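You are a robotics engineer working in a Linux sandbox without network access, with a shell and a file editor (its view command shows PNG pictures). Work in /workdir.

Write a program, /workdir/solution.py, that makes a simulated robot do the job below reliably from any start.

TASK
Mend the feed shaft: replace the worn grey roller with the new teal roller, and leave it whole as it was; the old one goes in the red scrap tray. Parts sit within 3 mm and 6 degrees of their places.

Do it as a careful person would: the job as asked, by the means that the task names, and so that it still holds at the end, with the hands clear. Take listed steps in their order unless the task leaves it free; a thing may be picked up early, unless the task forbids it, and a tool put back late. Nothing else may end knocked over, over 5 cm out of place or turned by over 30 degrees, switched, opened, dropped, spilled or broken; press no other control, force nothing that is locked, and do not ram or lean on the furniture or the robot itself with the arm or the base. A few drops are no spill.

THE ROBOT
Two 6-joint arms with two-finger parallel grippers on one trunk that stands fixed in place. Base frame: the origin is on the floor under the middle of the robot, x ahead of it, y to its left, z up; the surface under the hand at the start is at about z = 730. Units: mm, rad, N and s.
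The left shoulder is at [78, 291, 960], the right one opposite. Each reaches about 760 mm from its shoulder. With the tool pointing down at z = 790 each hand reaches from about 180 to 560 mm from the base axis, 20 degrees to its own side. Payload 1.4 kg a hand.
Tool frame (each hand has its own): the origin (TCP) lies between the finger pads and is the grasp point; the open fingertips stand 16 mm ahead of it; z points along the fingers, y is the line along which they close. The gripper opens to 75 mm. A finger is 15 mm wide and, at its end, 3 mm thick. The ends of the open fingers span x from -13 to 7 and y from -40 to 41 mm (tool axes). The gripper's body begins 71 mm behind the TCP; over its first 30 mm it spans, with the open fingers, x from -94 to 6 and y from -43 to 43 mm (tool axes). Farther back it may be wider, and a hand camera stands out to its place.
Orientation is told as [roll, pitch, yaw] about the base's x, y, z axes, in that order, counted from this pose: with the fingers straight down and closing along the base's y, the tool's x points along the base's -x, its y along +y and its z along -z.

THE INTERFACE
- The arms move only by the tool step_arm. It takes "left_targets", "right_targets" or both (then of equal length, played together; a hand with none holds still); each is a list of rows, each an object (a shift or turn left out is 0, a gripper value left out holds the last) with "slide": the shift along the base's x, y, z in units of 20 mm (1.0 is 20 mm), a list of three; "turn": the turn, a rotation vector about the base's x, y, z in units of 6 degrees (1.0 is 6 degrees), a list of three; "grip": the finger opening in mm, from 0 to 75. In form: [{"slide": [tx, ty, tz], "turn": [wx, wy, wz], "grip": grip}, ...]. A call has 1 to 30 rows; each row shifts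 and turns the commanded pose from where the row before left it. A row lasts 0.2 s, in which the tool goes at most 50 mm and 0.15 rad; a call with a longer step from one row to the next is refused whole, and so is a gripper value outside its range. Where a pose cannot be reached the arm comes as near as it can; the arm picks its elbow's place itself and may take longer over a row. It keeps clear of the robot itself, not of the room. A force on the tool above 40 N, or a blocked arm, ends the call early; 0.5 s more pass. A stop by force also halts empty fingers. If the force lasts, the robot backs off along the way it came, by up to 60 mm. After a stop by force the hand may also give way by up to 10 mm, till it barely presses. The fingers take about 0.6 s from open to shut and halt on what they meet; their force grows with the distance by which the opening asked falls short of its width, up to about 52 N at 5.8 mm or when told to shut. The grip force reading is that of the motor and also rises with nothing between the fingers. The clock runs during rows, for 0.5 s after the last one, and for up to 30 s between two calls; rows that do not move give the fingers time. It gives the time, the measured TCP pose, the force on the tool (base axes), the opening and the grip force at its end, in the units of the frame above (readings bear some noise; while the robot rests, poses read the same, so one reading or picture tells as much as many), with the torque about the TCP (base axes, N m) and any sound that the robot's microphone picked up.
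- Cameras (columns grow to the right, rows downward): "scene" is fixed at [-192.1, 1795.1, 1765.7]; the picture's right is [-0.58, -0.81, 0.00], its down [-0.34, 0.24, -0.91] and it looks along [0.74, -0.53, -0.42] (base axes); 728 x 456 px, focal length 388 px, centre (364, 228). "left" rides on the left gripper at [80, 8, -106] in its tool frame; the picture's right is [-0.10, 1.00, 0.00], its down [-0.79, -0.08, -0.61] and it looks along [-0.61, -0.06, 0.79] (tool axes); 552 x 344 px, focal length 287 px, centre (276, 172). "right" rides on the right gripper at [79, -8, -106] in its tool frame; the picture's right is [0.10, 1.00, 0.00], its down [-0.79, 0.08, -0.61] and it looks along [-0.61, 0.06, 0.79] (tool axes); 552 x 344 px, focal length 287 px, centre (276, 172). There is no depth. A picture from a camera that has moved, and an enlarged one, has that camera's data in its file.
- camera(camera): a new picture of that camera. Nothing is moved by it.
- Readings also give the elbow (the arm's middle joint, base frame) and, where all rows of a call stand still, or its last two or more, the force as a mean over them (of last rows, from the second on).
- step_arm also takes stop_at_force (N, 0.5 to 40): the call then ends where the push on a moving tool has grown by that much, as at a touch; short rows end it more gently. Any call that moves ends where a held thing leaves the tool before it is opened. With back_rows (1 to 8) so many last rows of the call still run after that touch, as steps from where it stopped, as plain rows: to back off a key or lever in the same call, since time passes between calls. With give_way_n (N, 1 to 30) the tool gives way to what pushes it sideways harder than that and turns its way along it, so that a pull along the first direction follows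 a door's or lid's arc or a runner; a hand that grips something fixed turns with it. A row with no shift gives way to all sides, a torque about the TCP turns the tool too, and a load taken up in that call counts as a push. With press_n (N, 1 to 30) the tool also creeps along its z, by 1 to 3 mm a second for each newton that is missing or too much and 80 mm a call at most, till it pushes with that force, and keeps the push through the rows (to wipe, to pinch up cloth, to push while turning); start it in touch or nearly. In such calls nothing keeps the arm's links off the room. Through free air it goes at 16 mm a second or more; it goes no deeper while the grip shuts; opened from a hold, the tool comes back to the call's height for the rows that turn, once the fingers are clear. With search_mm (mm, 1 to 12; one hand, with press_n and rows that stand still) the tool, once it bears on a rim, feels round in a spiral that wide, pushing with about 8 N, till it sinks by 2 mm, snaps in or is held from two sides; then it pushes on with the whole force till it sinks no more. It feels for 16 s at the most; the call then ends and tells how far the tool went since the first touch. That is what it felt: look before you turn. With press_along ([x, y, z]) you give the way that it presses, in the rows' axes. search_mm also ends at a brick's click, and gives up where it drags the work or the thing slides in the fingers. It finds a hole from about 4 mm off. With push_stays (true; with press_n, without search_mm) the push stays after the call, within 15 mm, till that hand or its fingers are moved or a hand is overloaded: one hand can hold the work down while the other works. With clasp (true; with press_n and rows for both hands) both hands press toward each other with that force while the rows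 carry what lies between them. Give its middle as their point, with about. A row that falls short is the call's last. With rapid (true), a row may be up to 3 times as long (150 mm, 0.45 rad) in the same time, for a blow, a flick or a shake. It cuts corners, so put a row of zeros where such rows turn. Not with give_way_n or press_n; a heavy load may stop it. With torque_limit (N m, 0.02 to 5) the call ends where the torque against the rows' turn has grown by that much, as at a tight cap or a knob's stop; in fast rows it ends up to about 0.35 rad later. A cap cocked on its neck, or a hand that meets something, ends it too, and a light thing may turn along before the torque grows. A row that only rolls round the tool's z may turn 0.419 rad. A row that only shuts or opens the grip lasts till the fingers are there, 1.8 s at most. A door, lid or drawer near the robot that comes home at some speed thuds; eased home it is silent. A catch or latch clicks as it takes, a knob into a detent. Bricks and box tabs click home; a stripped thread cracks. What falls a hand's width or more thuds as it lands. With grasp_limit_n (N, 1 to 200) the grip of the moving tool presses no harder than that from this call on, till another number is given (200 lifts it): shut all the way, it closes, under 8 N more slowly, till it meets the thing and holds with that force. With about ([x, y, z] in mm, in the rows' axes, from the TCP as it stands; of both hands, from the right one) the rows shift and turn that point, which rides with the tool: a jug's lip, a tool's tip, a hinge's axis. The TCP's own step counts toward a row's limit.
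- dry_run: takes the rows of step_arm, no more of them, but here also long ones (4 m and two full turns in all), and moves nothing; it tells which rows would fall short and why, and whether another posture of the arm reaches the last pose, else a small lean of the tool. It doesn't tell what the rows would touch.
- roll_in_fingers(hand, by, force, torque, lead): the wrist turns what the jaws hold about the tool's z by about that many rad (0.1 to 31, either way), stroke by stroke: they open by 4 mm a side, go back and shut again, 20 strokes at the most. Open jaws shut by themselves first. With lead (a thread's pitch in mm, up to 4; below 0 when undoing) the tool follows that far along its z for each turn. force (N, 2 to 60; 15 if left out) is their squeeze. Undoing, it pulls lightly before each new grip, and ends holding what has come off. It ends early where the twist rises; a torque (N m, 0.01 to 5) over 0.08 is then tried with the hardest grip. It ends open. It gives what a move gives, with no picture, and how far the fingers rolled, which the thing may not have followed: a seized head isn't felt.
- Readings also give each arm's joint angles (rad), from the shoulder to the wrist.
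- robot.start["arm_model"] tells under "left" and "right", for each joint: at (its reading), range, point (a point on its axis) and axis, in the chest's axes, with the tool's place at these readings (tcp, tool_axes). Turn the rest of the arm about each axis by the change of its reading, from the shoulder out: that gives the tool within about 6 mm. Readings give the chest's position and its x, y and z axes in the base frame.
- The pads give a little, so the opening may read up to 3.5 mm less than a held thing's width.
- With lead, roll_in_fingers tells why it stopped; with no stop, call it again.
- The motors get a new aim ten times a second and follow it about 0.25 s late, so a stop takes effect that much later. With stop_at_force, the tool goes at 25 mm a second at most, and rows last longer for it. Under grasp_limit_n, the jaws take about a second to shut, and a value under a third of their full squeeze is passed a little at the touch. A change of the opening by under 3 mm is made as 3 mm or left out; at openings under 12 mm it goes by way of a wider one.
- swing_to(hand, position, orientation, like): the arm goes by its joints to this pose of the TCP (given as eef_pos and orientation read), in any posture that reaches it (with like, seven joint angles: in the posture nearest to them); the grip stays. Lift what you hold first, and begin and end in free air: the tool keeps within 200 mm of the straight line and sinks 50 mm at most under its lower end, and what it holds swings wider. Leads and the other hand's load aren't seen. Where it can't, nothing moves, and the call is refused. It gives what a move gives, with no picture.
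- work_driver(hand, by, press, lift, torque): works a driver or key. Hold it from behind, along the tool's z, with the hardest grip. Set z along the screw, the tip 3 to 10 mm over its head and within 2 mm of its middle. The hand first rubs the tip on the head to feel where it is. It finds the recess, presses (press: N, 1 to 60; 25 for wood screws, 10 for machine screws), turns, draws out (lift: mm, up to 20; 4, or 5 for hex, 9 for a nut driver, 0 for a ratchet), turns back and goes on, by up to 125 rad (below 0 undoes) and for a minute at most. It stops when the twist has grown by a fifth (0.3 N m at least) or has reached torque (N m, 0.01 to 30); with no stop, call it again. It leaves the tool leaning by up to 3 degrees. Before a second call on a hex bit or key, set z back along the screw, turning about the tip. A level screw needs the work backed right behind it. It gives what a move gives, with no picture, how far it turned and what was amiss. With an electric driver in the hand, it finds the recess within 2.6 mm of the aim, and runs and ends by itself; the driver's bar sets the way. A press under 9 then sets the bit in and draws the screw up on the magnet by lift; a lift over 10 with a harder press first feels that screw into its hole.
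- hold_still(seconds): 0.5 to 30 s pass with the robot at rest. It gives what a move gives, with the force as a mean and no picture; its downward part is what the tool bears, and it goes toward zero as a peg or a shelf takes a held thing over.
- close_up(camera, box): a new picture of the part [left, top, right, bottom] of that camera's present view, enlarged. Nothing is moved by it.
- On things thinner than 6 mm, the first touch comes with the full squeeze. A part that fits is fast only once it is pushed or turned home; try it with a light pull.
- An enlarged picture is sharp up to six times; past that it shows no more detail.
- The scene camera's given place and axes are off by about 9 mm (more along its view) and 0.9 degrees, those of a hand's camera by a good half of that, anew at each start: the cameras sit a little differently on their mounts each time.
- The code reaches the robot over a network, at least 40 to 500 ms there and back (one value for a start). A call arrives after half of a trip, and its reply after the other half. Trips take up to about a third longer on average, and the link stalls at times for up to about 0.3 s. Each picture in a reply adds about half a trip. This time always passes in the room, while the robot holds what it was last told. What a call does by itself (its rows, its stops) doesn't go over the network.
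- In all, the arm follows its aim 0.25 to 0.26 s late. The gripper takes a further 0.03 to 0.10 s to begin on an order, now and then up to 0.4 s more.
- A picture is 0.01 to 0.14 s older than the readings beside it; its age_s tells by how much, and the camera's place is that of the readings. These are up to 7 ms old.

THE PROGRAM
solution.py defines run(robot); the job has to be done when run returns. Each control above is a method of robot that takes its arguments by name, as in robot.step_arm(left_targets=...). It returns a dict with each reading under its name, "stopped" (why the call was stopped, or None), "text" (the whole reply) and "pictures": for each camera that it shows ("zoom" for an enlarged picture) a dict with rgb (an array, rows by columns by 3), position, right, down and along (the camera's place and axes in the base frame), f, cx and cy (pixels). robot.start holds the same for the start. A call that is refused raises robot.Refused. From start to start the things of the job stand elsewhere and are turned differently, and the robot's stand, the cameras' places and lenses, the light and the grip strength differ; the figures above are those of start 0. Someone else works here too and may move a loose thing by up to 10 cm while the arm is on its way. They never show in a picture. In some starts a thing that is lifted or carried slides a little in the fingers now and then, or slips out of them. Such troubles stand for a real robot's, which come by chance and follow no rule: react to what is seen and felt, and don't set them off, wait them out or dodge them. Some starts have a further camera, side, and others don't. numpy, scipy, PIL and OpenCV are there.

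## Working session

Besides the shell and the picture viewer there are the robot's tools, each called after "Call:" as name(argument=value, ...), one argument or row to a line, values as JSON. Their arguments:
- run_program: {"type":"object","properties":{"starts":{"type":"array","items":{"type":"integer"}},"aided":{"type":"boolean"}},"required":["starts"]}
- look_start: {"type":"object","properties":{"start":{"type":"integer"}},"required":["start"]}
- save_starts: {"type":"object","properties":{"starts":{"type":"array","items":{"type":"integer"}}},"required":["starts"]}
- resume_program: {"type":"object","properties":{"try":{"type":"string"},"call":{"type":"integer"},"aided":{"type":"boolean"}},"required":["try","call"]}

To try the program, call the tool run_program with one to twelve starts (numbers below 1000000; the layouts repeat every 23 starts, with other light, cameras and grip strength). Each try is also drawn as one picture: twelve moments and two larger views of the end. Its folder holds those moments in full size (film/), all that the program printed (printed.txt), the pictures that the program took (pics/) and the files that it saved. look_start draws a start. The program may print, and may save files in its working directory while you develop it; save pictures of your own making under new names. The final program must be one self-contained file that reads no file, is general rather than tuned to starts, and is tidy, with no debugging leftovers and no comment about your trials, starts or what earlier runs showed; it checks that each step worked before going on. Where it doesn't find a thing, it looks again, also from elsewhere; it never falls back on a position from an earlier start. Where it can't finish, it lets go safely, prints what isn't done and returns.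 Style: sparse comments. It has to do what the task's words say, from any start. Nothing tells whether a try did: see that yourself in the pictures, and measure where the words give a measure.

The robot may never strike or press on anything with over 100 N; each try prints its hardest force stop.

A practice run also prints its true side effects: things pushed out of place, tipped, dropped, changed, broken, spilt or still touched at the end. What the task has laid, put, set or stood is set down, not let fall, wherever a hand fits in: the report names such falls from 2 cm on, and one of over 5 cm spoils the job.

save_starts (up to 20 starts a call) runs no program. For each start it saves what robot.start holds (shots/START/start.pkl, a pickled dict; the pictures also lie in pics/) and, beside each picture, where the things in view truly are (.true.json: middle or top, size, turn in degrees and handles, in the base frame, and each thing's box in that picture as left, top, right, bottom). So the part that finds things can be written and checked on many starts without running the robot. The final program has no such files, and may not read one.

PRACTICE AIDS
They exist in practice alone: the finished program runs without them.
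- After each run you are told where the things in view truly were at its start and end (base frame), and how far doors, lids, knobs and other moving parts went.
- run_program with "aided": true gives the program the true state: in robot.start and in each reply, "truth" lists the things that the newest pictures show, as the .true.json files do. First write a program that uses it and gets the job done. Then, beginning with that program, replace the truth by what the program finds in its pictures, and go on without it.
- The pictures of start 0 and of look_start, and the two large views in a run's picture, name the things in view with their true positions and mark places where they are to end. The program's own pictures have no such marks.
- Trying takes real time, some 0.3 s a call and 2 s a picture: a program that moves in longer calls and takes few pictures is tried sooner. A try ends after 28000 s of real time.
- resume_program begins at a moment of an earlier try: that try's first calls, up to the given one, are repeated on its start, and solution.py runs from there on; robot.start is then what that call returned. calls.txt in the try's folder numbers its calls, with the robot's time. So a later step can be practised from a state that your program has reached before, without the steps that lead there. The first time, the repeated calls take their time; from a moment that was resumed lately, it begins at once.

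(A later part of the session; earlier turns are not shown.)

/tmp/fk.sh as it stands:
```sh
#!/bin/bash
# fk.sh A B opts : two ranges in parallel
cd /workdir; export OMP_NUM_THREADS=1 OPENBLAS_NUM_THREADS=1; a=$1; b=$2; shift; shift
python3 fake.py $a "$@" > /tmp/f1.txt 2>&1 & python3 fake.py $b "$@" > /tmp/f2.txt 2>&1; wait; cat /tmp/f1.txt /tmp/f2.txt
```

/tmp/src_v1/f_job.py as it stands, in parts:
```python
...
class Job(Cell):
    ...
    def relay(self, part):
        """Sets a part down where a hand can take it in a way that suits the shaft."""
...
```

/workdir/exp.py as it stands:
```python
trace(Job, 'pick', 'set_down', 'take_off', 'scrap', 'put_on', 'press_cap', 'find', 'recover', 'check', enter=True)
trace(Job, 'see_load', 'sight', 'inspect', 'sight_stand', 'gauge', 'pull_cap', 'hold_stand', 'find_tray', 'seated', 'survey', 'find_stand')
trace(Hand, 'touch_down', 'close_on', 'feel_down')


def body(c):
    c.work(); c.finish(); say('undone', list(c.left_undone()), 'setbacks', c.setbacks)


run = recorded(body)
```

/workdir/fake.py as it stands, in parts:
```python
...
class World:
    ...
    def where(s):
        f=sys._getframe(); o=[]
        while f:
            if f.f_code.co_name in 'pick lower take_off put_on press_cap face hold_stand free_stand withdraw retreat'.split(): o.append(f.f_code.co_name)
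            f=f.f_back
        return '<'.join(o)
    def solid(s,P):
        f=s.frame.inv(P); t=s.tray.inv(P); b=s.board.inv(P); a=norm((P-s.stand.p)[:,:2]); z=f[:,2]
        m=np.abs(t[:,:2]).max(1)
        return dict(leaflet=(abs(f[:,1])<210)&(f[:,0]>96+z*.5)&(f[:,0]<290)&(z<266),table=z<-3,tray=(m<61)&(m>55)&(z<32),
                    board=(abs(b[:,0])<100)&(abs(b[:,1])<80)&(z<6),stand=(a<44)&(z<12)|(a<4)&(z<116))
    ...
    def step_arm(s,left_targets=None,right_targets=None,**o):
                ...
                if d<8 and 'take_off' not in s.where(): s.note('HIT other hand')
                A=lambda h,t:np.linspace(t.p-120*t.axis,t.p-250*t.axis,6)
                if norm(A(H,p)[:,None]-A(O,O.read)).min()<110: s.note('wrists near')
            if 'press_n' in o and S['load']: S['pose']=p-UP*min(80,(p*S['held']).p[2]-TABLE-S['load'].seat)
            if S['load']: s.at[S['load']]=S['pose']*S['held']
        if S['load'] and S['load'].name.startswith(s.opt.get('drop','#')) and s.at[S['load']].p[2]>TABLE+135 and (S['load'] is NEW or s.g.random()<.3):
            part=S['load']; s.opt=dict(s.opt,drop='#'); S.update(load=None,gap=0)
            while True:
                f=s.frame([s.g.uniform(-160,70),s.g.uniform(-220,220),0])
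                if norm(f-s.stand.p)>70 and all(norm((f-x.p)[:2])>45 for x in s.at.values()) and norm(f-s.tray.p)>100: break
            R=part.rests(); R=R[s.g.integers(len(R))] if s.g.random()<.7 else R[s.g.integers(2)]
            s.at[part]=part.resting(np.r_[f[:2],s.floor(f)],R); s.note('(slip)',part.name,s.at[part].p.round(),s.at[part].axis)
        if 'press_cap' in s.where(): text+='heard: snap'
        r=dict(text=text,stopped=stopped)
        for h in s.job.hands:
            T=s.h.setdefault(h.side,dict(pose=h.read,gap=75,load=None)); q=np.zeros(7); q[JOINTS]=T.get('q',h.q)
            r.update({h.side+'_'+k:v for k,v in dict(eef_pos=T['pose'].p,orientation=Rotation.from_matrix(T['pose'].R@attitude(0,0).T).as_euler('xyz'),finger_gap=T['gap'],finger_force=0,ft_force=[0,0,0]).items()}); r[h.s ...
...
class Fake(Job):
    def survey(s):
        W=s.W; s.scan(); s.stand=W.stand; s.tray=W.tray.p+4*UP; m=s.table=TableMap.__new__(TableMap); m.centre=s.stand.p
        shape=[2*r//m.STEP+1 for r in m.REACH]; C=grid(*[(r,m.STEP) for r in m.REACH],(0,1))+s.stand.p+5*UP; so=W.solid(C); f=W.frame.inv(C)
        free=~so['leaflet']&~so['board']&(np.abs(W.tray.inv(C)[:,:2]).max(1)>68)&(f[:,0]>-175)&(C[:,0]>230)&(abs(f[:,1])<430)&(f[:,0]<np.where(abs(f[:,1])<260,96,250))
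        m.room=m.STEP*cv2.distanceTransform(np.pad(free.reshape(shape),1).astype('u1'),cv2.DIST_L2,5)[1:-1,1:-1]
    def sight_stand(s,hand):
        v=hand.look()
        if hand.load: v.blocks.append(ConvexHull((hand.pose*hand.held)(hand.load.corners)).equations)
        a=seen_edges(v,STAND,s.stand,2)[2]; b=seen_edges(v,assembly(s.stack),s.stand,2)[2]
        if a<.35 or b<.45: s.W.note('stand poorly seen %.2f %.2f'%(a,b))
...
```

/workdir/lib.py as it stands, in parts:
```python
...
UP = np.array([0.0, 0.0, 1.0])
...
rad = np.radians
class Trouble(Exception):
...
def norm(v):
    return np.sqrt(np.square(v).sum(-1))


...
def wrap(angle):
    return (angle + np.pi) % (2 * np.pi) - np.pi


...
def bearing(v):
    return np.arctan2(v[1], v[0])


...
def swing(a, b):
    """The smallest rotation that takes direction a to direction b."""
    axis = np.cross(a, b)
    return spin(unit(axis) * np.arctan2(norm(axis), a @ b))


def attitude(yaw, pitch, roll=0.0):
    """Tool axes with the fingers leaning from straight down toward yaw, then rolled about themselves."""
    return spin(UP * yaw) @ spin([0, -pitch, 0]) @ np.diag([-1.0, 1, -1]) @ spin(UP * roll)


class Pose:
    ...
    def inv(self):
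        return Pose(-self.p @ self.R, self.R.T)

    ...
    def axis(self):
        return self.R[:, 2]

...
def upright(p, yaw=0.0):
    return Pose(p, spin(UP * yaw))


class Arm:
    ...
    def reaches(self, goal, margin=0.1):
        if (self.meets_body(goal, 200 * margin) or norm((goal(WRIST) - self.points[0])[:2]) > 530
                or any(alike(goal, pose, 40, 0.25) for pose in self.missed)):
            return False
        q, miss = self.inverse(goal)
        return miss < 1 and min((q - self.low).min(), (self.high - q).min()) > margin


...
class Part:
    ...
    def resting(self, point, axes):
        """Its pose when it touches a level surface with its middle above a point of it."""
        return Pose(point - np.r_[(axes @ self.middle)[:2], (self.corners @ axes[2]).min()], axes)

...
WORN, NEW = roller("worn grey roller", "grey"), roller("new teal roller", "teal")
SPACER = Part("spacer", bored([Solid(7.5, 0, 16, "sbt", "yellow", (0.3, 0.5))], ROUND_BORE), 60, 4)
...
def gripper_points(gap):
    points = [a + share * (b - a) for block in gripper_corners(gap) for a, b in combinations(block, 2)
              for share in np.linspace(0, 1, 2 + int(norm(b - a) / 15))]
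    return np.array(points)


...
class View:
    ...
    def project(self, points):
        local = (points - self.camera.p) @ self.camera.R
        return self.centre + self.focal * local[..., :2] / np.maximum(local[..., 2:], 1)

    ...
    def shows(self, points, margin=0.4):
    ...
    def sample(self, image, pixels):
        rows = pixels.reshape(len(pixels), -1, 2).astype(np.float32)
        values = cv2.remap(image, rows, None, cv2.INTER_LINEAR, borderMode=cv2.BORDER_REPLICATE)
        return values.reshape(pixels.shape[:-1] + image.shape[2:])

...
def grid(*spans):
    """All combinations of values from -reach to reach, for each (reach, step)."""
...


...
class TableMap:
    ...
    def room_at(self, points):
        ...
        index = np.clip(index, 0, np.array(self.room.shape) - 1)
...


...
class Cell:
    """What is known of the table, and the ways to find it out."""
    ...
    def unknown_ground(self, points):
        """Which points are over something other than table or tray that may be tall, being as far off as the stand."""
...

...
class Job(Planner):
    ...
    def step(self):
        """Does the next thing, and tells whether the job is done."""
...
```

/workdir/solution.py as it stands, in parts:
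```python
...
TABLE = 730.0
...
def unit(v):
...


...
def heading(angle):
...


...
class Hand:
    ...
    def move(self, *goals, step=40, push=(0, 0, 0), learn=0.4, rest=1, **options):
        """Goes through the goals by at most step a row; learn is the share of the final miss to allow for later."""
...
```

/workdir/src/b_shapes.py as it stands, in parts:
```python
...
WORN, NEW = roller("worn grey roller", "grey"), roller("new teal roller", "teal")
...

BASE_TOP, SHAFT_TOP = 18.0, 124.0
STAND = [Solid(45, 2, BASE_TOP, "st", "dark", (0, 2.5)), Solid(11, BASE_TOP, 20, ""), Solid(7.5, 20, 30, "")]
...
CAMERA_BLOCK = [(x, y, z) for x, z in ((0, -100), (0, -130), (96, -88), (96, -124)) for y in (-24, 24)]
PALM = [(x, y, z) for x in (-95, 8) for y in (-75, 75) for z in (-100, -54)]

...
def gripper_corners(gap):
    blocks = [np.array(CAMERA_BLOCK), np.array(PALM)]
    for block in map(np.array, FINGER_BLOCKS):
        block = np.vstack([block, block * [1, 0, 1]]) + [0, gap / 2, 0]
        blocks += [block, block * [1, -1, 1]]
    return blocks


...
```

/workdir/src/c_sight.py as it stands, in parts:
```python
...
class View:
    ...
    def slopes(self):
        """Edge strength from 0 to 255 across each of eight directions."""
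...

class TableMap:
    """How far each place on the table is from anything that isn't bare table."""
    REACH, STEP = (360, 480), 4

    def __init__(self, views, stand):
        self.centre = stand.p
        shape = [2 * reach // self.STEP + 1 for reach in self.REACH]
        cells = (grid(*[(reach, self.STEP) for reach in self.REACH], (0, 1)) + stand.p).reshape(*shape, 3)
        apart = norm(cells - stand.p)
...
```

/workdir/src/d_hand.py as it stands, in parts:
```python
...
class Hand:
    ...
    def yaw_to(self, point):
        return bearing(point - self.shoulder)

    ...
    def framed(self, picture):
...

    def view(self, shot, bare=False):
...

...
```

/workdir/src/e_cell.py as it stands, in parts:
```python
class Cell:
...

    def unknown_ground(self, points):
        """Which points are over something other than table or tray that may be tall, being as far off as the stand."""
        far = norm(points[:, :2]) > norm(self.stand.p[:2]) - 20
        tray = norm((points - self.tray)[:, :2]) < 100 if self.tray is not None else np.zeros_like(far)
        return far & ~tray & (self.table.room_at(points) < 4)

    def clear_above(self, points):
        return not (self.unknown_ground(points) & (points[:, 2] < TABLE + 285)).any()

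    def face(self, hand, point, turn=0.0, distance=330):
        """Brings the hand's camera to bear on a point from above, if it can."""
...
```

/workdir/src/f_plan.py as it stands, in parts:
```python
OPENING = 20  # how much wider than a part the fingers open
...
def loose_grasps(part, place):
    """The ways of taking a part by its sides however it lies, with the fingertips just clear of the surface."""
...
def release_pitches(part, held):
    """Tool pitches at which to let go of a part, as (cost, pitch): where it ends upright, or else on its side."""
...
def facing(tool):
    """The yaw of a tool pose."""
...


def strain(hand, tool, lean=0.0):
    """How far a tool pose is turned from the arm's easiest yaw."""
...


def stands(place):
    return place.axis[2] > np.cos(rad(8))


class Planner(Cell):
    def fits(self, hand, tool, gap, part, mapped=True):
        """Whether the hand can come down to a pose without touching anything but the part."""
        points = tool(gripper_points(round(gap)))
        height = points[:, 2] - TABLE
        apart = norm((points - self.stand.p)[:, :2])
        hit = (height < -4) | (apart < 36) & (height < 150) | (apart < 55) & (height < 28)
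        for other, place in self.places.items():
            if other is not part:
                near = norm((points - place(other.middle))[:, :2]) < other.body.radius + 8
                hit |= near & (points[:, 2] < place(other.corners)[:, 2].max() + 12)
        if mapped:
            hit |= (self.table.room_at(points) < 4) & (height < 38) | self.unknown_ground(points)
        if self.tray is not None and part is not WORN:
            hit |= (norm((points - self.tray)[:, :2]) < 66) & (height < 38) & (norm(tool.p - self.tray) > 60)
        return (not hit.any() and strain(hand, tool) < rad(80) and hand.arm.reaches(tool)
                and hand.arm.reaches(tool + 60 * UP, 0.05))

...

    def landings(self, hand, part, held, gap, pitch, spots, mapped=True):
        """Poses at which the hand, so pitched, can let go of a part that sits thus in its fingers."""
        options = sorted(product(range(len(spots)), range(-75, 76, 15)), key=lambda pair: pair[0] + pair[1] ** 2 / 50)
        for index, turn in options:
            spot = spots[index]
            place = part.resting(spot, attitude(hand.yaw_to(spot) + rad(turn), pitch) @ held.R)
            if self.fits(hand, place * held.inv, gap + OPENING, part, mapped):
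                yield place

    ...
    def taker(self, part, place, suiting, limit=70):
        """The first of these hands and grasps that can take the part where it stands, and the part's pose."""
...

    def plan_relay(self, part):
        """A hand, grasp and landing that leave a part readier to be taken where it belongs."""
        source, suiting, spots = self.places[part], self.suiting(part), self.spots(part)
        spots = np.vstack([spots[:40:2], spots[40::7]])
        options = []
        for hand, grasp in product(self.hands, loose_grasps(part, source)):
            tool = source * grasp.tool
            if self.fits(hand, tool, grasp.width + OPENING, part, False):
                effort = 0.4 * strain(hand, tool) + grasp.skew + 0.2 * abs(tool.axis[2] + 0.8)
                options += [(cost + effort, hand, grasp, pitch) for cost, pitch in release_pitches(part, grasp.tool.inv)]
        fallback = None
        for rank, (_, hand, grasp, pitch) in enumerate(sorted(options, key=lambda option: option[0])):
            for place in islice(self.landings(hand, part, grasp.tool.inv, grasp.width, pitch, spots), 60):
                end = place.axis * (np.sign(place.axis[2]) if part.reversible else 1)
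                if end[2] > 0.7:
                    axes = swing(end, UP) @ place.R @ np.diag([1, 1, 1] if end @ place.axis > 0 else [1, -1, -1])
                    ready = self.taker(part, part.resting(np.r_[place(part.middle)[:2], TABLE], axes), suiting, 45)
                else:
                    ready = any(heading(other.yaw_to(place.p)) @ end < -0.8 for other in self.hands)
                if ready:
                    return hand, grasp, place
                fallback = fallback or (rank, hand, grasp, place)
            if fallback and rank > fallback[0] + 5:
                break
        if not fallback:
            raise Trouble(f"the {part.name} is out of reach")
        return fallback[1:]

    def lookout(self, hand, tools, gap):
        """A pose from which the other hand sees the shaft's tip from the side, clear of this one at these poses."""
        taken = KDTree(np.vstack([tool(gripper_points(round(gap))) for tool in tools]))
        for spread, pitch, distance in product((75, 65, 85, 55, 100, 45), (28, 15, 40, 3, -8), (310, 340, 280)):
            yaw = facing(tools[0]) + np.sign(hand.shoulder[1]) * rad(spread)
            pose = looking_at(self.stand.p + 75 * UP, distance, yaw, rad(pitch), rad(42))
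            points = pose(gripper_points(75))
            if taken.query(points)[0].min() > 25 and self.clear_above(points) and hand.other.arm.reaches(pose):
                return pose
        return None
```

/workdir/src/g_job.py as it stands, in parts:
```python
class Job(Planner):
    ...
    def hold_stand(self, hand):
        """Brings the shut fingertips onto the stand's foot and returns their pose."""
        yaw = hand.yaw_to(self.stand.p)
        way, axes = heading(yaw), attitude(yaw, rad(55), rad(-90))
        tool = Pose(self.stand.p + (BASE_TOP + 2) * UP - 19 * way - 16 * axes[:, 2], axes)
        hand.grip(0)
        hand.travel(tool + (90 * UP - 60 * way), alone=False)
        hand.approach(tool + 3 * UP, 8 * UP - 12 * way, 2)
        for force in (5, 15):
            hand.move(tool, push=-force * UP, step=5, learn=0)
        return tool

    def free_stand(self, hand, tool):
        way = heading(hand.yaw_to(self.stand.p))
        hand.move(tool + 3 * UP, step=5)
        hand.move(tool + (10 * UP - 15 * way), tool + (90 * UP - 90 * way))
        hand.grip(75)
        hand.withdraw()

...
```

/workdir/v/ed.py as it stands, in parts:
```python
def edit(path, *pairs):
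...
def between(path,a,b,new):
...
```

View /workdir/v/a.png

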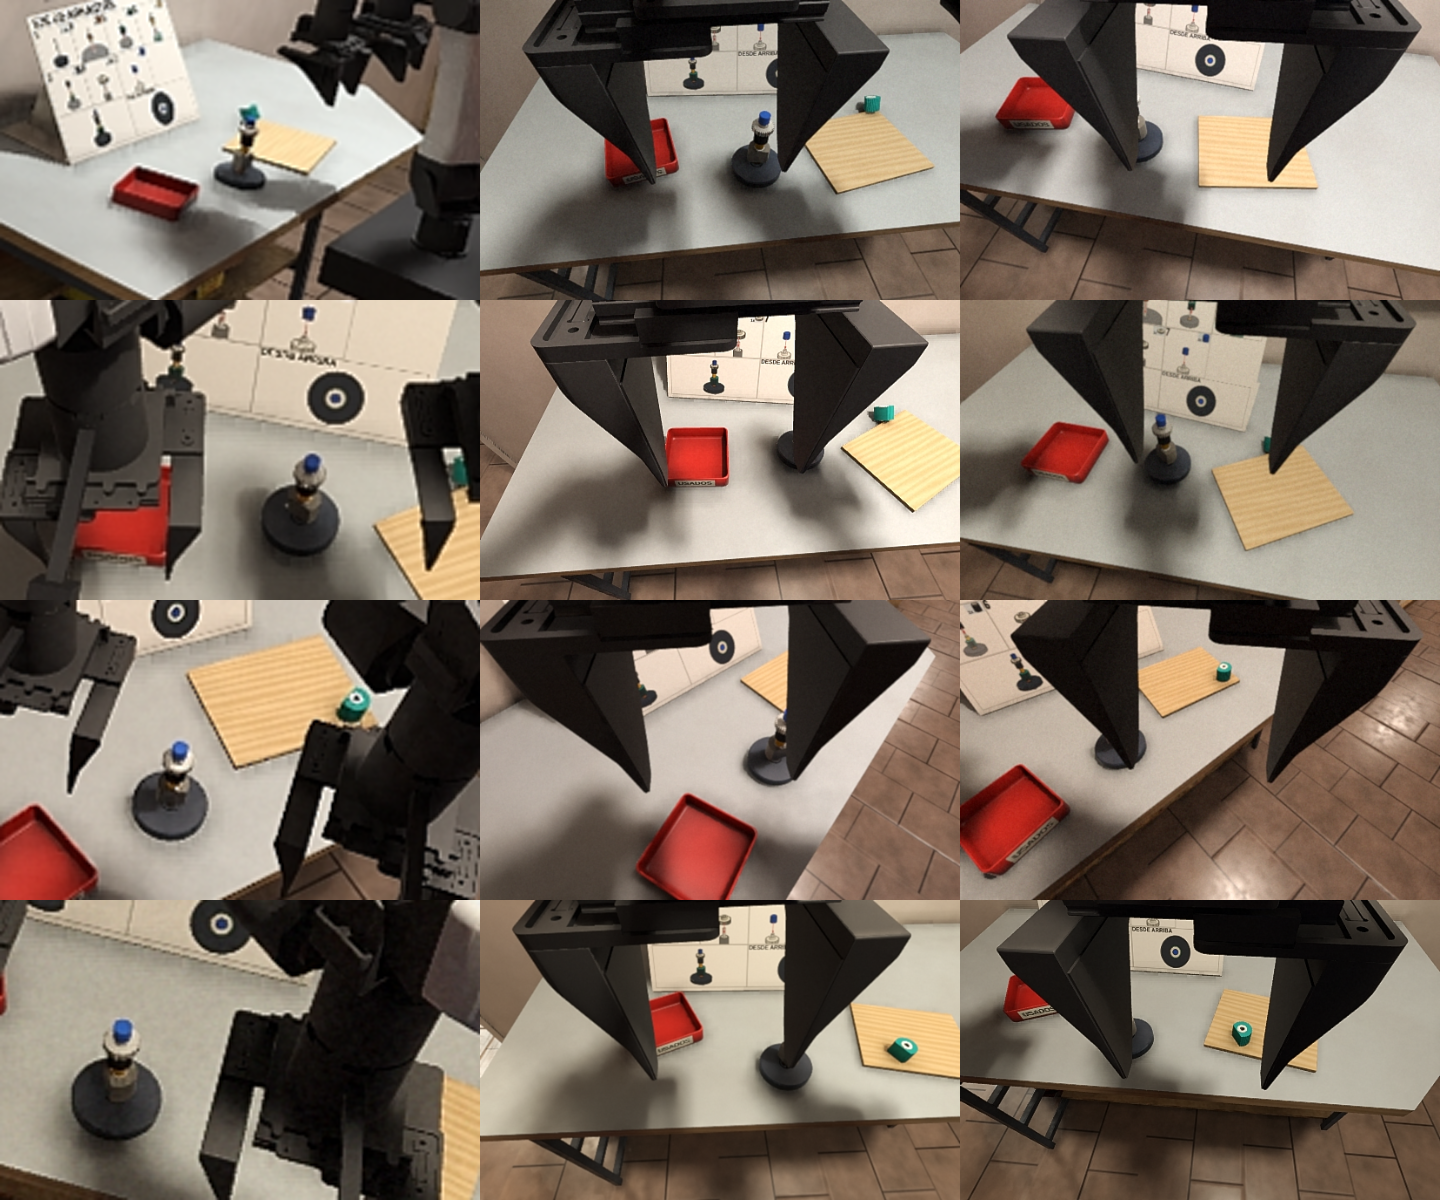

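```bash
cd /workdir && python3 - <<'E'
import sys; sys.path.insert(0,'/tmp')
from ed import *
between('src/f_plan.py','    def plan_relay(','    def lookout(','''    def next_effort(self, part, axes, suiting, spots, yaws):
        """How awkward the next grasp is after letting go at each spot and yaw; axes is the part's turn at yaw zero."""
        if axes[2, 2] > 0.7:
            ways = [(hand, facing(Pose(R=axes) * grasp.tool), grasp.skew) for hand, grasp in suiting]
        else:
            ways = [(hand, bearing(-end * axes[:, 2]), 0) for hand in self.hands for end in (1, -1)[:1 + part.reversible]]
        weight = part.keyed or axes[2, 2] <= 0.7
        return np.min([weight * wrap(yaws + yaw - hand.yaw_to(spots.T)[:, None]) ** 2 + skew + stretch(hand, spots)[:, None]
                       for hand, yaw, skew in ways], 0)

    def relays(self, part, suiting):
        """Ways to move a part as (cost, hand, grasp, spot, tool yaw and pitch at which to let go)."""
        source, spots, turns = self.places[part], self.spots(part), rad(np.arange(-70, 71, 10))
        spots = np.vstack([spots[:40:2], spots[40::7]])
        crowding = np.linspace(0, 0.4, len(spots))
        for hand, grasp in product(self.hands, loose_grasps(part, source)):
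            tool, yaws = source * grasp.tool, hand.yaw_to(spots.T)[:, None] + turns
            if self.fits(hand, tool, grasp.width + OPENING, part, False):
                effort = 0.5 * strain(hand, tool) ** 2 + grasp.skew + 0.2 * abs(tool.axis[2] + 0.8) + stretch(hand, tool.p)
                for cost, pitch in release_pitches(part, grasp.tool.inv):
                    costs = self.next_effort(part, settled(part, attitude(0, pitch) @ grasp.tool.inv.R), suiting, spots, yaws)
                    costs += cost + effort + 0.5 * turns ** 2 + (crowding + stretch(hand, spots))[:, None]
                    for index in np.argsort(costs.min(1))[:12]:
                        yield costs[index].min(), hand, grasp, spots[index], yaws[index, costs[index].argmin()], pitch

    def plan_relay(self, part):
        """A hand, grasp and landing that leave a part readier to be taken where it belongs."""
        suiting, plans = self.suiting(part), []
        for _, hand, grasp, spot, yaw, pitch in sorted(self.relays(part, suiting), key=lambda relay: relay[0]):
            place = part.resting(spot, attitude(yaw, pitch) @ grasp.tool.inv.R)
            if self.fits(hand, place * grasp.tool, grasp.width + OPENING, part):
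                plans.append((hand, grasp, place))
                rest = part.resting(spot, settled(part, place.R))
                if not stands(rest) or self.taker(part, rest, suiting, 55):
                    return plans[-1]
                if len(plans) > 40:
                    break
        if not plans:
            raise Trouble(f"the {part.name} is out of reach")
        return plans[0]

''')
edit('src/f_plan.py',
('''def stands(place):''','''def stretch(hand, points):
    """How far points lie outside the arm's comfortable range."""
    return np.maximum(np.abs(norm((points - hand.shoulder)[..., :2]) - 440) - 90, 0) / 100


def settled(part, axes):
    """How a part comes to rest when it is let go so turned."""
    if part.reversible and axes[2, 2] < 0:
        axes = axes * [1, -1, -1]
    return swing(axes[:, 2], UP) @ axes if axes[2, 2] > 0.7 else axes


def stands(place):'''),
('''        return (not hit.any() and strain(hand, tool) < rad(80) and hand.arm.reaches(tool)
                and hand.arm.reaches(tool + 60 * UP, 0.05))''','''        return not hit.any() and hand.arm.reaches(tool) and hand.arm.reaches(tool + 60 * UP, 0.05)'''),
('''        points = tool(gripper_points(round(gap)))
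        height =''','''        if strain(hand, tool) > rad(80) or norm((tool.p - hand.other.home.p)[:2]) < 225:
            return False
        points = tool(gripper_points(round(gap)))
        height ='''),
('''            hit |= (self.table.room_at(points) < 4) & (height < 38) | self.unknown_ground(points)
''','''            hit |= (self.table.room_at(points) < 4) & (height < 38) | self.unknown_ground(points)
        else:
            hit |= self.unknown_ground(points) & (norm(points[:, :2]) > norm(tool.p[:2]) + 70)
'''))
edit('src/d_hand.py',('return bearing(point - self.shoulder)','return bearing((point - self.shoulder).T)'))
s=open('src/f_plan.py').read().replace('yaw_to(spots.T)','yaw_to(spots)'); open('src/f_plan.py','w').write(s)
edit('fake.py',("(f[:,0]>96+z*.5)","(f[:,0]>s.leaf+z*.5)"),("s.h={}","s.h={}; s.leaf=96 if n in (11,14) or n>20 and n%4==0 else 160; s.edge=-105 if abs(L[12])>20 else -160"),
("(f[:,0]>-175)","(f[:,0]>W.edge)"),("<260,96,250","<260,W.leaf,250"),("s.g.uniform(-160,70)","s.g.uniform(s.edge+20,70)"))
E
./build.sh devlib.py exp.py; /tmp/fk.sh 0-9 10-19
```

```text
0 ok picks 10 calls 197 t 385 cpu 9 
1 ok picks 12 calls 224 t 445 cpu 11 
2 UNDONE picks 19 calls 282 t 520 cpu 18 HIT leaflet left @pick<pick; Setback: the new teal roller can't be taken the right way round*2; Setback: too many; short left miss 0 [ 165.  222. 1136.] @face
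3 ok picks 12 calls 224 t 440 cpu 12 
4 UNDONE picks 19 calls 281 t 510 cpu 45 Setback: the new teal roller can't be taken the right way round*2; Setback: too many
5 UNDONE picks 5 calls 163 t 313 cpu 10 Setback: the new teal roller is out of reach*12
6 ok picks 10 calls 198 t 387 cpu 10 
7 UNDONE picks 5 calls 163 t 315 cpu 33 Setback: the new teal roller is out of reach*12
8 ok picks 11 calls 211 t 418 cpu 7 
9 ok picks 10 calls 198 t 401 cpu 9 HIT other hand @withdraw<pick<pick
10 UNDONE picks 5 calls 163 t 315 cpu 39 Setback: the new teal roller is out of reach*12
11 UNDONE picks 5 calls 163 t 317 cpu 26 Setback: the new teal roller is out of reach*12
12 UNDONE picks 19 calls 332 t 708 cpu 22 Setback: the new teal roller can't be taken the right way round*2; Setback: too many
13 ok picks 10 calls 204 t 415 cpu 9 Setback: the new teal roller is out of reach; HIT other hand @withdraw<pick<pick
14 ok picks 11 calls 209 t 418 cpu 12 
15 ok picks 11 calls 209 t 415 cpu 11 
16 ok picks 11 calls 216 t 420 cpu 12 Setback: the new teal roller is out of reach
17 UNDONE picks 5 calls 163 t 313 cpu 20 Setback: the new teal roller is out of reach*12
18 UNDONE picks 3 calls 118 t 227 cpu 9 HIT board right @hold_stand<take_off; HIT board right @take_off; HIT board right @free_stand<take_off; Setback: there is no room for the feed roller*13
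19 ok picks 11 calls 211 t 417 cpu 10 
```

```bash
cd /workdir && cat > /tmp/d1.py <<'E'
import sys; n=int(sys.argv[1]); sys.argv=['x']; __name__='x'
exec(open('/workdir/fake.py').read())
W=World(n,{}); j=W.job=Fake(W); j.W=W
while not j.scrapped: j.step()
su=j.suiting(NEW); print('stand yaw %.0f'%np.degrees(j.stand.yaw),[(h.side,round(np.degrees(facing(g.tool)))) for h,g in su],'teal',j.places[NEW].p,np.degrees(j.places[NEW].yaw))
print('spots',len(j.spots(NEW)),j.spots(NEW)[:40:2,:2].round().tolist())
R=sorted(j.relays(NEW,su),key=lambda r:r[0]); print(len(R))
for c,h,g,spot,yaw,pitch in R[:400:30]:
    place=NEW.resting(spot,attitude(yaw,pitch)@g.tool.inv.R)
    print('%.2f'%c,h.side,'pick facing %.0f'%np.degrees(facing(j.places[NEW]*g.tool)),spot,np.degrees([yaw,pitch]),j.fits(h,place*g.tool,g.width+20,NEW),j.fits(h,place*g.tool,g.width+20,NEW,False),h.arm.reaches(place*g.tool),bool(j.taker(NEW,NEW.resting(spot,settled(NEW,place.R)),su,55)))
E
python3 /tmp/d1.py 10; python3 /tmp/d1.py 4
```

```text
stand yaw 137 [('left', -169), ('left', -180), ('left', -158), ('left', -191), ('left', -202)] teal [ 529. -225.  739.] -118.00000000000001
spots 13 [[505.0, 10.0], [575.0, 10.0], [505.0, -4.0], [505.0, -284.0], [435.0, -284.0], [477.0, -284.0], [449.0, -284.0]]
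1652
0.84 right pick facing 52 [505.  10. 730.] [-5.1 36. ] False False True False
1.01 right pick facing 52 [505.  -4. 730.] [-6.4 52. ] False False True False
1.23 right pick facing 72 [505.  -4. 730.] [13.6 50. ] False True True False
1.65 right pick facing 22 [505.  10. 730.] [-25.1  52. ] False False True False
1.93 right pick facing 12 [505.  -4. 730.] [-26.4  25. ] False False True False
2.09 right pick facing 12 [505.  10. 730.] [-25.1  44. ] False False True False
2.29 right pick facing -8 [505.  10. 730.] [-35.1  45. ] False False True False
2.50 right pick facing 72 [575.  10. 730.] [11.1 44. ] False False True False
2.58 right pick facing -8 [505.  10. 730.] [-35.1  44. ] False False True False
2.67 right pick facing -28 [505.  -4. 730.] [-36.4  25. ] False False True False
2.73 right pick facing -28 [ 435. -284.  730.] [  2.5 -32. ] False False False False
2.78 right pick facing -28 [505.  10. 730.] [-35.1  38. ] False False True False
2.82 right pick facing 62 [ 449. -284.  730.] [-17.6  10. ] False False True False
2.87 right pick facing 42 [505.  -4. 730.] [ 33.6 -32. ] False False False False
stand yaw 172 [('left', -191), ('left', -202), ('left', -180), ('left', -169), ('left', -158)] teal [ 440. -126.  739.] -138.0
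spots 41 [[493.0, 123.0], [507.0, 123.0], [479.0, 109.0], [465.0, 109.0], [451.0, 109.0], [437.0, 109.0], [535.0, 109.0], [367.0, 375.0], [381.0, 347.0], [381.0, 361.0], [381.0, 375.0], [381.0, 389.0], [353.0, 389.0], [353.0, 417.0], [353.0, -157.0], [395.0, -171.0], [381.0, -171.0], [437.0, -171.0], [465.0, -171.0], [493.0, -171.0]]
3300
0.78 right pick facing 52 [437. 109. 730.] [17.3 45. ] False False True False
0.92 right pick facing 42 [465. 109. 730.] [15.3 45. ] False False True False
1.00 right pick facing 52 [465. 109. 730.] [15.3 50. ] False False True False
1.05 left pick facing -48 [437. 109. 730.] [-76.9  52. ] False False True False
1.12 right pick facing 22 [465. 109. 730.] [-4.7 45. ] False False True False
1.18 right pick facing 22 [479. 109. 730.] [ 4.3 25. ] False False True False
1.23 right pick facing 42 [479. 109. 730.] [14.3 38. ] False False True False
1.26 right pick facing 62 [ 381. -171.  730.] [ 1.9 44. ] False True True False
1.31 right pick facing 22 [437. 109. 730.] [-2.7 44. ] False False True False
1.36 right pick facing 22 [451. 109. 730.] [-3.7 44. ] False False True False
1.40 right pick facing 52 [ 353. -157.  730.] [-4. 38.] False False False False
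1.43 left pick facing -28 [465. 109. 730.] [-55.2  52. ] False False True False
1.45 right pick facing 22 [ 395. -171.  730.] [-28.9  45. ] False True True False
1.46 left pick facing -18 [507. 123. 730.] [-51.6  50. ] False False True False
```

```bash
cd /workdir && cat > /tmp/d2.py <<'E'
import sys; sys.argv=['x']; __name__='x'
exec(open('/workdir/fake.py').read())
np.set_printoptions(precision=2)
for n in list(range(20))+[23,28,35]:
    S=pickle.load(open(f'/workdir/shots/{n}/start.pkl','rb')); W=World(n%23,{})
    class R: start=S
    c=Cell(R); out=''
    for h in c.hands:
        v=h.view(h.framed(S['pictures'][h.side]))
        def col(P):
            P=P[v.shows(P,8)]
            if len(P)<20: return None
            L=np.log(v.sample(v.smooth,v.project(P))+12); return np.c_[L[:,::2]-L[:,1:2],L[:,1]]
        A=W.stand.p+grid((200,10),(200,10),(0,1)); A=col(A[norm(A-W.stand.p)>62])
        A=A[norm(A[:,:2])<.2]; t=np.median(A,0)
        B=col(W.board(grid((60,6),(45,6),(0,1))+9*UP))
        F=col(W.frame(grid((30,10),(200,20),(0,1))+[-330,0,0]))
        if B is not None: out+=f' {h.side[0]} board {np.median(B,0)-t} +-{np.percentile(abs(B-np.median(B,0)),80,0)[:2]}'+(f' floor {np.median(F,0)-t}' if F is not None else '')
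    print(n,out)
E
python3 /tmp/d2.py
```

```text
0  l board [ 0.17 -0.27  0.23] +-[0.01 0.03] r board [ 0.17 -0.27  0.23] +-[0.01 0.02]
1  l board [ 0.12 -0.24  0.15] +-[0.02 0.01]
2  r board [ 0.16 -0.26  0.04] +-[0.01 0.02]
3  l board [ 0.16 -0.28  0.  ] +-[0.06 0.06] r board [ 0.15 -0.26 -0.03] +-[0.03 0.05]
4  l board [ 0.15 -0.28  0.11] +-[0.01 0.03] r board [ 0.14 -0.28  0.32] +-[0.01 0.03]
5  l board [ 0.13 -0.23  0.17] +-[0.01 0.02] r board [ 0.12 -0.23  0.24] +-[0.02 0.02]
6  l board [ 0.11 -0.25  0.17] +-[0.04 0.02] r board [ 0.15 -0.24  0.08] +-[0.01 0.02]
7  l board [ 0.15 -0.26  0.07] +-[0.01 0.02] r board [ 0.15 -0.26  0.06] +-[0.01 0.02]
8  l board [ 0.15 -0.25  0.15] +-[0.01 0.01] r board [ 0.15 -0.25  0.13] +-[0.01 0.02]
9 
10  l board [ 0.15 -0.26  0.25] +-[0.01 0.02] r board [ 0.15 -0.26  0.14] +-[0.02 0.02] floor [ 0.17 -0.13 -0.52]
11  l board [ 0.14 -0.25  0.06] +-[0.04 0.03] r board [ 0.14 -0.24  0.09] +-[0.01 0.03]
12  l board [ 0.04 -0.25  0.15] +-[0.03 0.02] r board [ 0.14 -0.24  0.07] +-[0.01 0.02]
13 
14  l board [ 0.14 -0.26  0.05] +-[0.03 0.03] r board [ 0.16 -0.27  0.  ] +-[0.03 0.04]
15  l board [ 0.13 -0.25  0.11] +-[0.02 0.02] r board [ 0.15 -0.26  0.25] +-[0.01 0.02]
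16  l board [ 0.15 -0.26  0.1 ] +-[0.01 0.03]
17  l board [ 0.23 -0.31 -0.5 ] +-[0.07 0.04] r board [ 0.2  -0.3  -0.32] +-[0.06 0.05]
18  l board [ 0.23 -0.33 -0.54] +-[0.08 0.05] floor [ 0.2  -0.15 -0.4 ] r board [ 0.2  -0.33 -0.27] +-[0.09 0.08]
19  l board [ 0.15 -0.27  0.04] +-[0.02 0.03] r board [-0.26 -0.14 -0.04] +-[0.7  0.14]
23  l board [ 0.15 -0.26  0.07] +-[0.03 0.04] r board [ 0.15 -0.26  0.06] +-[0.01 0.03]
28  l board [ 0.12 -0.24  0.21] +-[0.02 0.01] r board [ 0.08 -0.24  0.28] +-[0.02 0.01]
35  l board [ 0.15 -0.26  0.17] +-[0.01 0.02] r board [ 0.15 -0.25  0.15] +-[0.01 0.02]
```

```bash
cd /workdir && python3 - <<'E'
import sys; sys.path.insert(0,'/tmp')
from ed import *
between('src/c_sight.py','class TableMap:',None,'''def inside(mask):
    """How many cells deep each cell lies in a mask; negative outside it."""
    depths = [cv2.distanceTransform(np.uint8(side), cv2.DIST_L2, 5) for side in (np.pad(mask, 1), ~np.pad(mask, 1))]
    return (depths[0] - depths[1])[1:-1, 1:-1]


class TableMap:
    """Where there is bare table, and where the wooden board lies."""
    REACH, STEP = (360, 520), 4
    WOOD = (0.16, -0.27)  # its red and blue against green, relative to the table's

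    def __init__(self, views, stand):
        self.centre = stand.p
        shape = [2 * reach // self.STEP + 1 for reach in self.REACH]
        cells = (grid(*[(reach, self.STEP) for reach in self.REACH], (0, 1)) + stand.p).reshape(*shape, 3)
        apart = norm(cells - stand.p)
        looks, bare, wood = np.zeros([3, *shape])
        for view in views:
            steep = unit(cells - view.camera.p)[..., 2] < -0.3
            seen = view.shows(cells, margin=4) & (apart > 62) & steep
            pixels = view.project(cells)
            logs = np.log(view.sample(view.smooth, pixels) + 12)
            tint = logs[..., ::2] - logs[..., 1:2]
            sample = tint[seen & (apart < 220) & (norm(tint) < 0.2)]
            if len(sample) > 200:
                tint -= np.median(sample, 0)
                looks += seen
                bare += seen & (norm(tint) < 0.15) & (view.sample(view.slopes.max(0)[1:-1, 1:-1], pixels) < 140)
                wood += seen & (norm(tint - self.WOOD) < 0.1)
        labels = cv2.connectedComponents(np.uint8((bare > 0.6 * looks) | (apart <= 70)), connectivity=4)[1]
        self.room = self.STEP * inside(labels == labels[shape[0] // 2, shape[1] // 2])
        self.board = self.STEP * inside(self.rectangle(wood > 0.5 * looks))

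    def rectangle(self, mask):
        """The mask's biggest patch with its gaps filled, if it is about as big as the board."""
        mask = cv2.morphologyEx(np.uint8(mask), cv2.MORPH_OPEN, np.ones((4, 4), np.uint8))
        patches, filled = cv2.findContours(mask, cv2.RETR_EXTERNAL, cv2.CHAIN_APPROX_SIMPLE)[0], 0 * mask
        for patch in sorted(patches, key=cv2.contourArea)[-1:]:
            if 10000 < cv2.contourArea(cv2.convexHull(patch)) * self.STEP ** 2 < 42000:
                cv2.fillConvexPoly(filled, cv2.convexHull(patch), 1)
        return filled > 0

    def at(self, points):
        """How far points lie inside the bare table and inside the board."""
        index = np.round(((points - self.centre)[..., :2] + self.REACH) / self.STEP).astype(int)
        index = tuple(np.clip(index, 0, np.array(self.room.shape) - 1).T)
        return self.room[index], self.board[index]
''')
edit('src/c_sight.py',('patches, filled =','contours, filled ='),('for patch in sorted(patches,','for patch in sorted(contours,'),('def rectangle(','def board_in('),('self.rectangle(','self.board_in('))
between('src/e_cell.py','    def unknown_ground(','    def clear_above(','''    def unknown_ground(self, points):
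        """Which points are over something other than table, board or tray that may be tall, being far enough off."""
        room, board = self.table.at(points)
        far = norm(points[:, :2]) > norm(self.stand.p[:2]) - 20
        return far & (room < 4) & (board < -24) & ~self.over_tray(points, 40)

    def over_tray(self, points, margin):
        return np.zeros(len(points), bool) if self.tray is None else norm((points - self.tray)[:, :2]) < 60 + margin

''')
between('src/f_plan.py','    def fits(','    def landings(','''    def touches(self, points, part=None):
        """Which points come too near the loose things other than a part."""
        hit = self.over_tray(points, 15) & (points[:, 2] < TABLE + 38) & (part is not WORN)
        for other, place in self.places.items():
            if other is not part:
                near = norm((points - place(other.middle))[:, :2]) < other.body.radius + 8
                hit |= near & (points[:, 2] < place(other.corners)[:, 2].max() + 12)
        return hit

    def fits(self, hand, tool, gap, part, mapped=True):
        """Whether the hand can come down to a pose without touching anything but the part."""
        if strain(hand, tool) > rad(80) or norm((tool.p - hand.other.home.p)[:2]) < 225:
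            return False
        points = tool(gripper_points(round(gap)))
        height = points[:, 2] - TABLE
        apart = norm((points - self.stand.p)[:, :2])
        hit = (height < -4) | (apart < 36) & (height < 150) | (apart < 55) & (height < 28)
        hit |= self.touches(points, part) & ~(self.over_tray(points, -12) & self.over_tray(tool.p[None], -12))
        if mapped:
            room, board = self.table.at(points)
            hit |= (room < 4) & (height < np.where(board > -24, BOARD, 38)) | self.unknown_ground(points)
        else:
            hit |= self.unknown_ground(points) & (norm(points[:, :2]) > norm(tool.p[:2]) + 70)
        return not hit.any() and hand.arm.reaches(tool) and hand.arm.reaches(tool + 60 * UP, 0.05)

    def spots(self, part):
        """Free places on the table or the board, the handiest first."""
        spots = self.stand.p + grid((260, 14), (420, 14), (0, 1))
        room, board = self.table.at(spots)
        spots[:, 2] = TABLE + BOARD * (board > 0)
        room, apart = np.maximum(room, board - 4), norm(spots - self.stand.p)
        good = (room > part.body.radius + 16) & (apart > 88) & ~self.over_tray(spots, 35)
        good &= (norm(spots[:, :2]) < norm(self.stand.p[:2]) + 40) | (board > 0)
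        for other, place in self.places.items():
            if other is not part:
                good &= norm((spots - place(other.middle))[:, :2]) > 56
        cost = apart - 3 * np.minimum(room, 55) + 0.3 * np.abs(norm((spots - self.left.shoulder)[:, :2]) - 450)
        return spots[good][np.argsort(cost[good])]

''')
edit('src/f_plan.py',('spots = np.vstack([spots[:40:2], spots[40::7]])','spots = np.vstack([spots[:30:2], spots[30::5]])'),
('''    def lookout(''','''    def holding_pose(self, hand):
        """Where the hand's shut fingertips press on the stand's foot from the side."""
        for turn, pitch in product((0, 12, -10, 24, 36), (55, 45)):
            yaw = hand.yaw_to(self.stand.p) + rad(turn)
            axes = attitude(yaw, rad(pitch), rad(-90))
            tool = Pose(self.stand.p + (BASE_TOP + 2) * UP - 19 * heading(yaw) - 16 * axes[:, 2], axes)
            if hand.arm.reaches(tool, 0.05) and not self.touches((tool - 12 * heading(yaw))(gripper_points(0))).any():
                return tool
        raise Trouble("the stand can't be held down")

    def lookout('''))
edit('src/g_job.py',
('''        yaw = hand.yaw_to(self.stand.p)
        way, axes = heading(yaw), attitude(yaw, rad(55), rad(-90))
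        tool = Pose(self.stand.p + (BASE_TOP + 2) * UP - 19 * way - 16 * axes[:, 2], axes)
''','''        tool = self.holding_pose(hand)
        way = heading(bearing(tool.axis))
'''),
('''        way = heading(hand.yaw_to(self.stand.p))
        hand.move(tool + 3''','''        way = heading(bearing(tool.axis))
        hand.move(tool + 3'''))
edit('src/b_shapes.py',('PALM = [(x, y, z) for x in (-95, 8) for y in (-75, 75) for z in (-100, -54)]','PALM = [(x, y, z) for x in (-95, 8) for y in (-45, 45) for z in (-100, -54)]'),
('np.array(PALM)]','np.array(PALM) * [1, 1 + gap / 112, 1]]'),
('BASE_TOP, SHAFT_TOP = 18.0, 124.0','BOARD, BASE_TOP, SHAFT_TOP = 9.0, 18.0, 124.0'))
between('fake.py',"        m.room=m.STEP","    def sight_stand","        m.room=m.STEP*inside(free.reshape(shape)); m.board=m.STEP*inside(so['board'].reshape(shape))\n")
E
grep -n room_at src/*.py; ./build.sh devlib.py exp.py; cat > /tmp/d3.py <<'E'
import sys
G={}; exec(open('/workdir/solution.py').read(),G); np=G['np']; cv2=G['cv2']; ims=[]
for run in sys.argv[1:]:
    spy=G['Spy'](None,(run,0)); G['QUIET'][0]=True
    spy.job.survey(); m=spy.job.table
    im=np.dstack([np.clip(m.room*3+80,0,255)*(m.room>0),np.clip(m.board*3+80,0,255)*(m.board>0),(m.board>-24)*90]).astype('u1')[::-1,::-1]
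    ims.append(cv2.resize(im,None,fx=2,fy=2))
cv2.imwrite('/workdir/v/a.png',np.hstack(ims))
E
python3 /tmp/d3.py runs/037_start0 runs/037_start2 2>&1 | tail -5; /tmp/fk.sh 0-9 10-19
```

```text
  File "<string>", line 998, in survey
  File "<string>", line 1023, in calibrate
  File "<string>", line 1872, in wrapped
  File "<string>", line 917, in shoot
KeyError: 'zoom'
0 ok picks 10 calls 197 t 387 cpu 8 load poorly seen 0.1 gear @put_on
1 ok picks 11 calls 210 t 411 cpu 9 load poorly seen 0.1 gear @put_on
2 ok picks 11 calls 208 t 403 cpu 10 HIT leaflet right @pick<pick; unwatched gear @put_on
3 ok picks 11 calls 211 t 412 cpu 11 
4 ok picks 11 calls 211 t 418 cpu 9 load poorly seen 0.1 gear @put_on
5 ok picks 11 calls 212 t 421 cpu 11 load poorly seen 0.1 gear @put_on
6 ok picks 10 calls 198 t 394 cpu 11 load poorly seen 0.1 gear @put_on
7 ok picks 11 calls 211 t 422 cpu 9 load poorly seen 0.1 gear @put_on
8 ok picks 11 calls 210 t 415 cpu 10 
9 UNDONE picks 6 calls 182 t 362 cpu 12 Setback: the spacer is out of reach*12; HIT other hand @withdraw<face
10 ok picks 11 calls 211 t 419 cpu 9 load poorly seen 0.1 gear @put_on
11 ok picks 11 calls 210 t 412 cpu 13 
12 ok picks 11 calls 212 t 414 cpu 9 
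13 ok picks 11 calls 210 t 423 cpu 11 
14 ok picks 11 calls 209 t 412 cpu 14 load poorly seen 0.1 gear @put_on
15 ok picks 11 calls 211 t 423 cpu 11 load poorly seen 0.1 gear @put_on
16 ok picks 11 calls 211 t 414 cpu 9 load poorly seen 0.1 gear @put_on
17 ok picks 11 calls 211 t 412 cpu 10 load poorly seen 0.1 gear @put_on
18 ok picks 11 calls 210 t 415 cpu 9 
19 ok picks 10 calls 197 t 386 cpu 7 load poorly seen 0.1 gear @put_on
```

View /workdir/v/a.png

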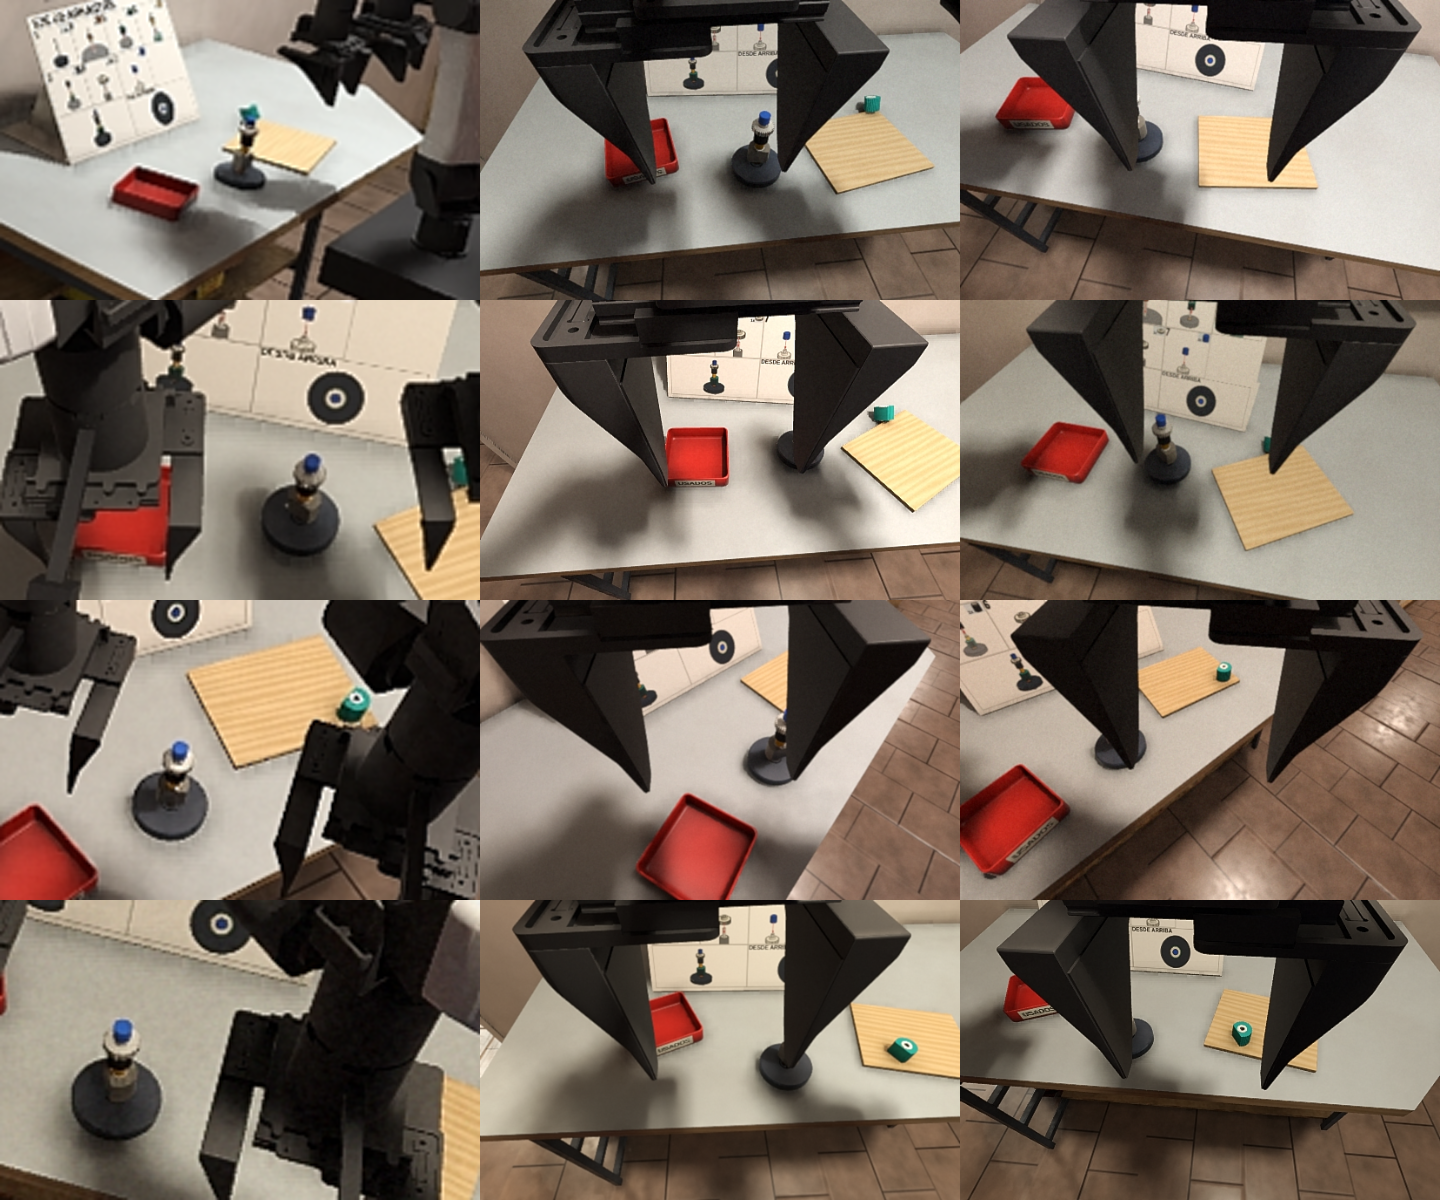

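```bash
cd /workdir && sed -i "s/^for run in sys.argv/G['Arm'].meets_body=lambda s,g,m=0:(g(G['WRIST'])[0]<215 and abs(g(G['WRIST'])[1])<290)\nfor run in sys.argv/" /tmp/d3.py && rm v/a.png; python3 /tmp/d3.py runs/037_start0 runs/037_start2 2>&1 | tail -5; cat > /tmp/d1.py <<'E'
import sys; n=int(sys.argv[1]); sys.argv=['x']; __name__='x'
exec(open('/workdir/fake.py').read())
W=World(n,{}); j=W.job=Fake(W); j.W=W
try:
    while 1: j.step()
except Trouble as e: print(e)
print({k.name:v.p for k,v in j.places.items()},j.stand.p,j.tray)
p=SPACER; pl=j.places[p]; h,g=j.suiting(p)[0]
for t in range(-60,61,15):
    tool=upright(pl.p,h.yaw_to(pl.p)+rad(t)-facing(g.tool))*g.tool; P=tool(gripper_points(35))
    print(t,j.fits(h,tool,35,p,False),j.touches(P,p).any(),h.arm.reaches(tool),h.arm.reaches(tool+60*UP,.05),norm((tool.p-h.other.home.p)[:2]))
E
python3 /tmp/d1.py 9
```

```text
the spacer is out of reach
{'cap': array([456., 162., 730.]), 'gear': array([344., 302., 730.]), 'feed roller': array([358.,  92., 730.]), 'spacer': array([400., 148., 730.]), 'worn grey roller': array([304., 193., 734.])} [442.  64. 730.] [304. 193. 734.]
-60 False True True True 513.4756304818338
-45 False True True True 512.6839381448755
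-30 False True True True 511.55396210497724
-15 False False True True 510.1607616260668
0 False False True True 508.59754826801424
15 False False True True 506.9697970162987
30 False True True True 505.38835074762494
45 False True True True 503.9619041971241
60 False True True True 502.78936089744457
```

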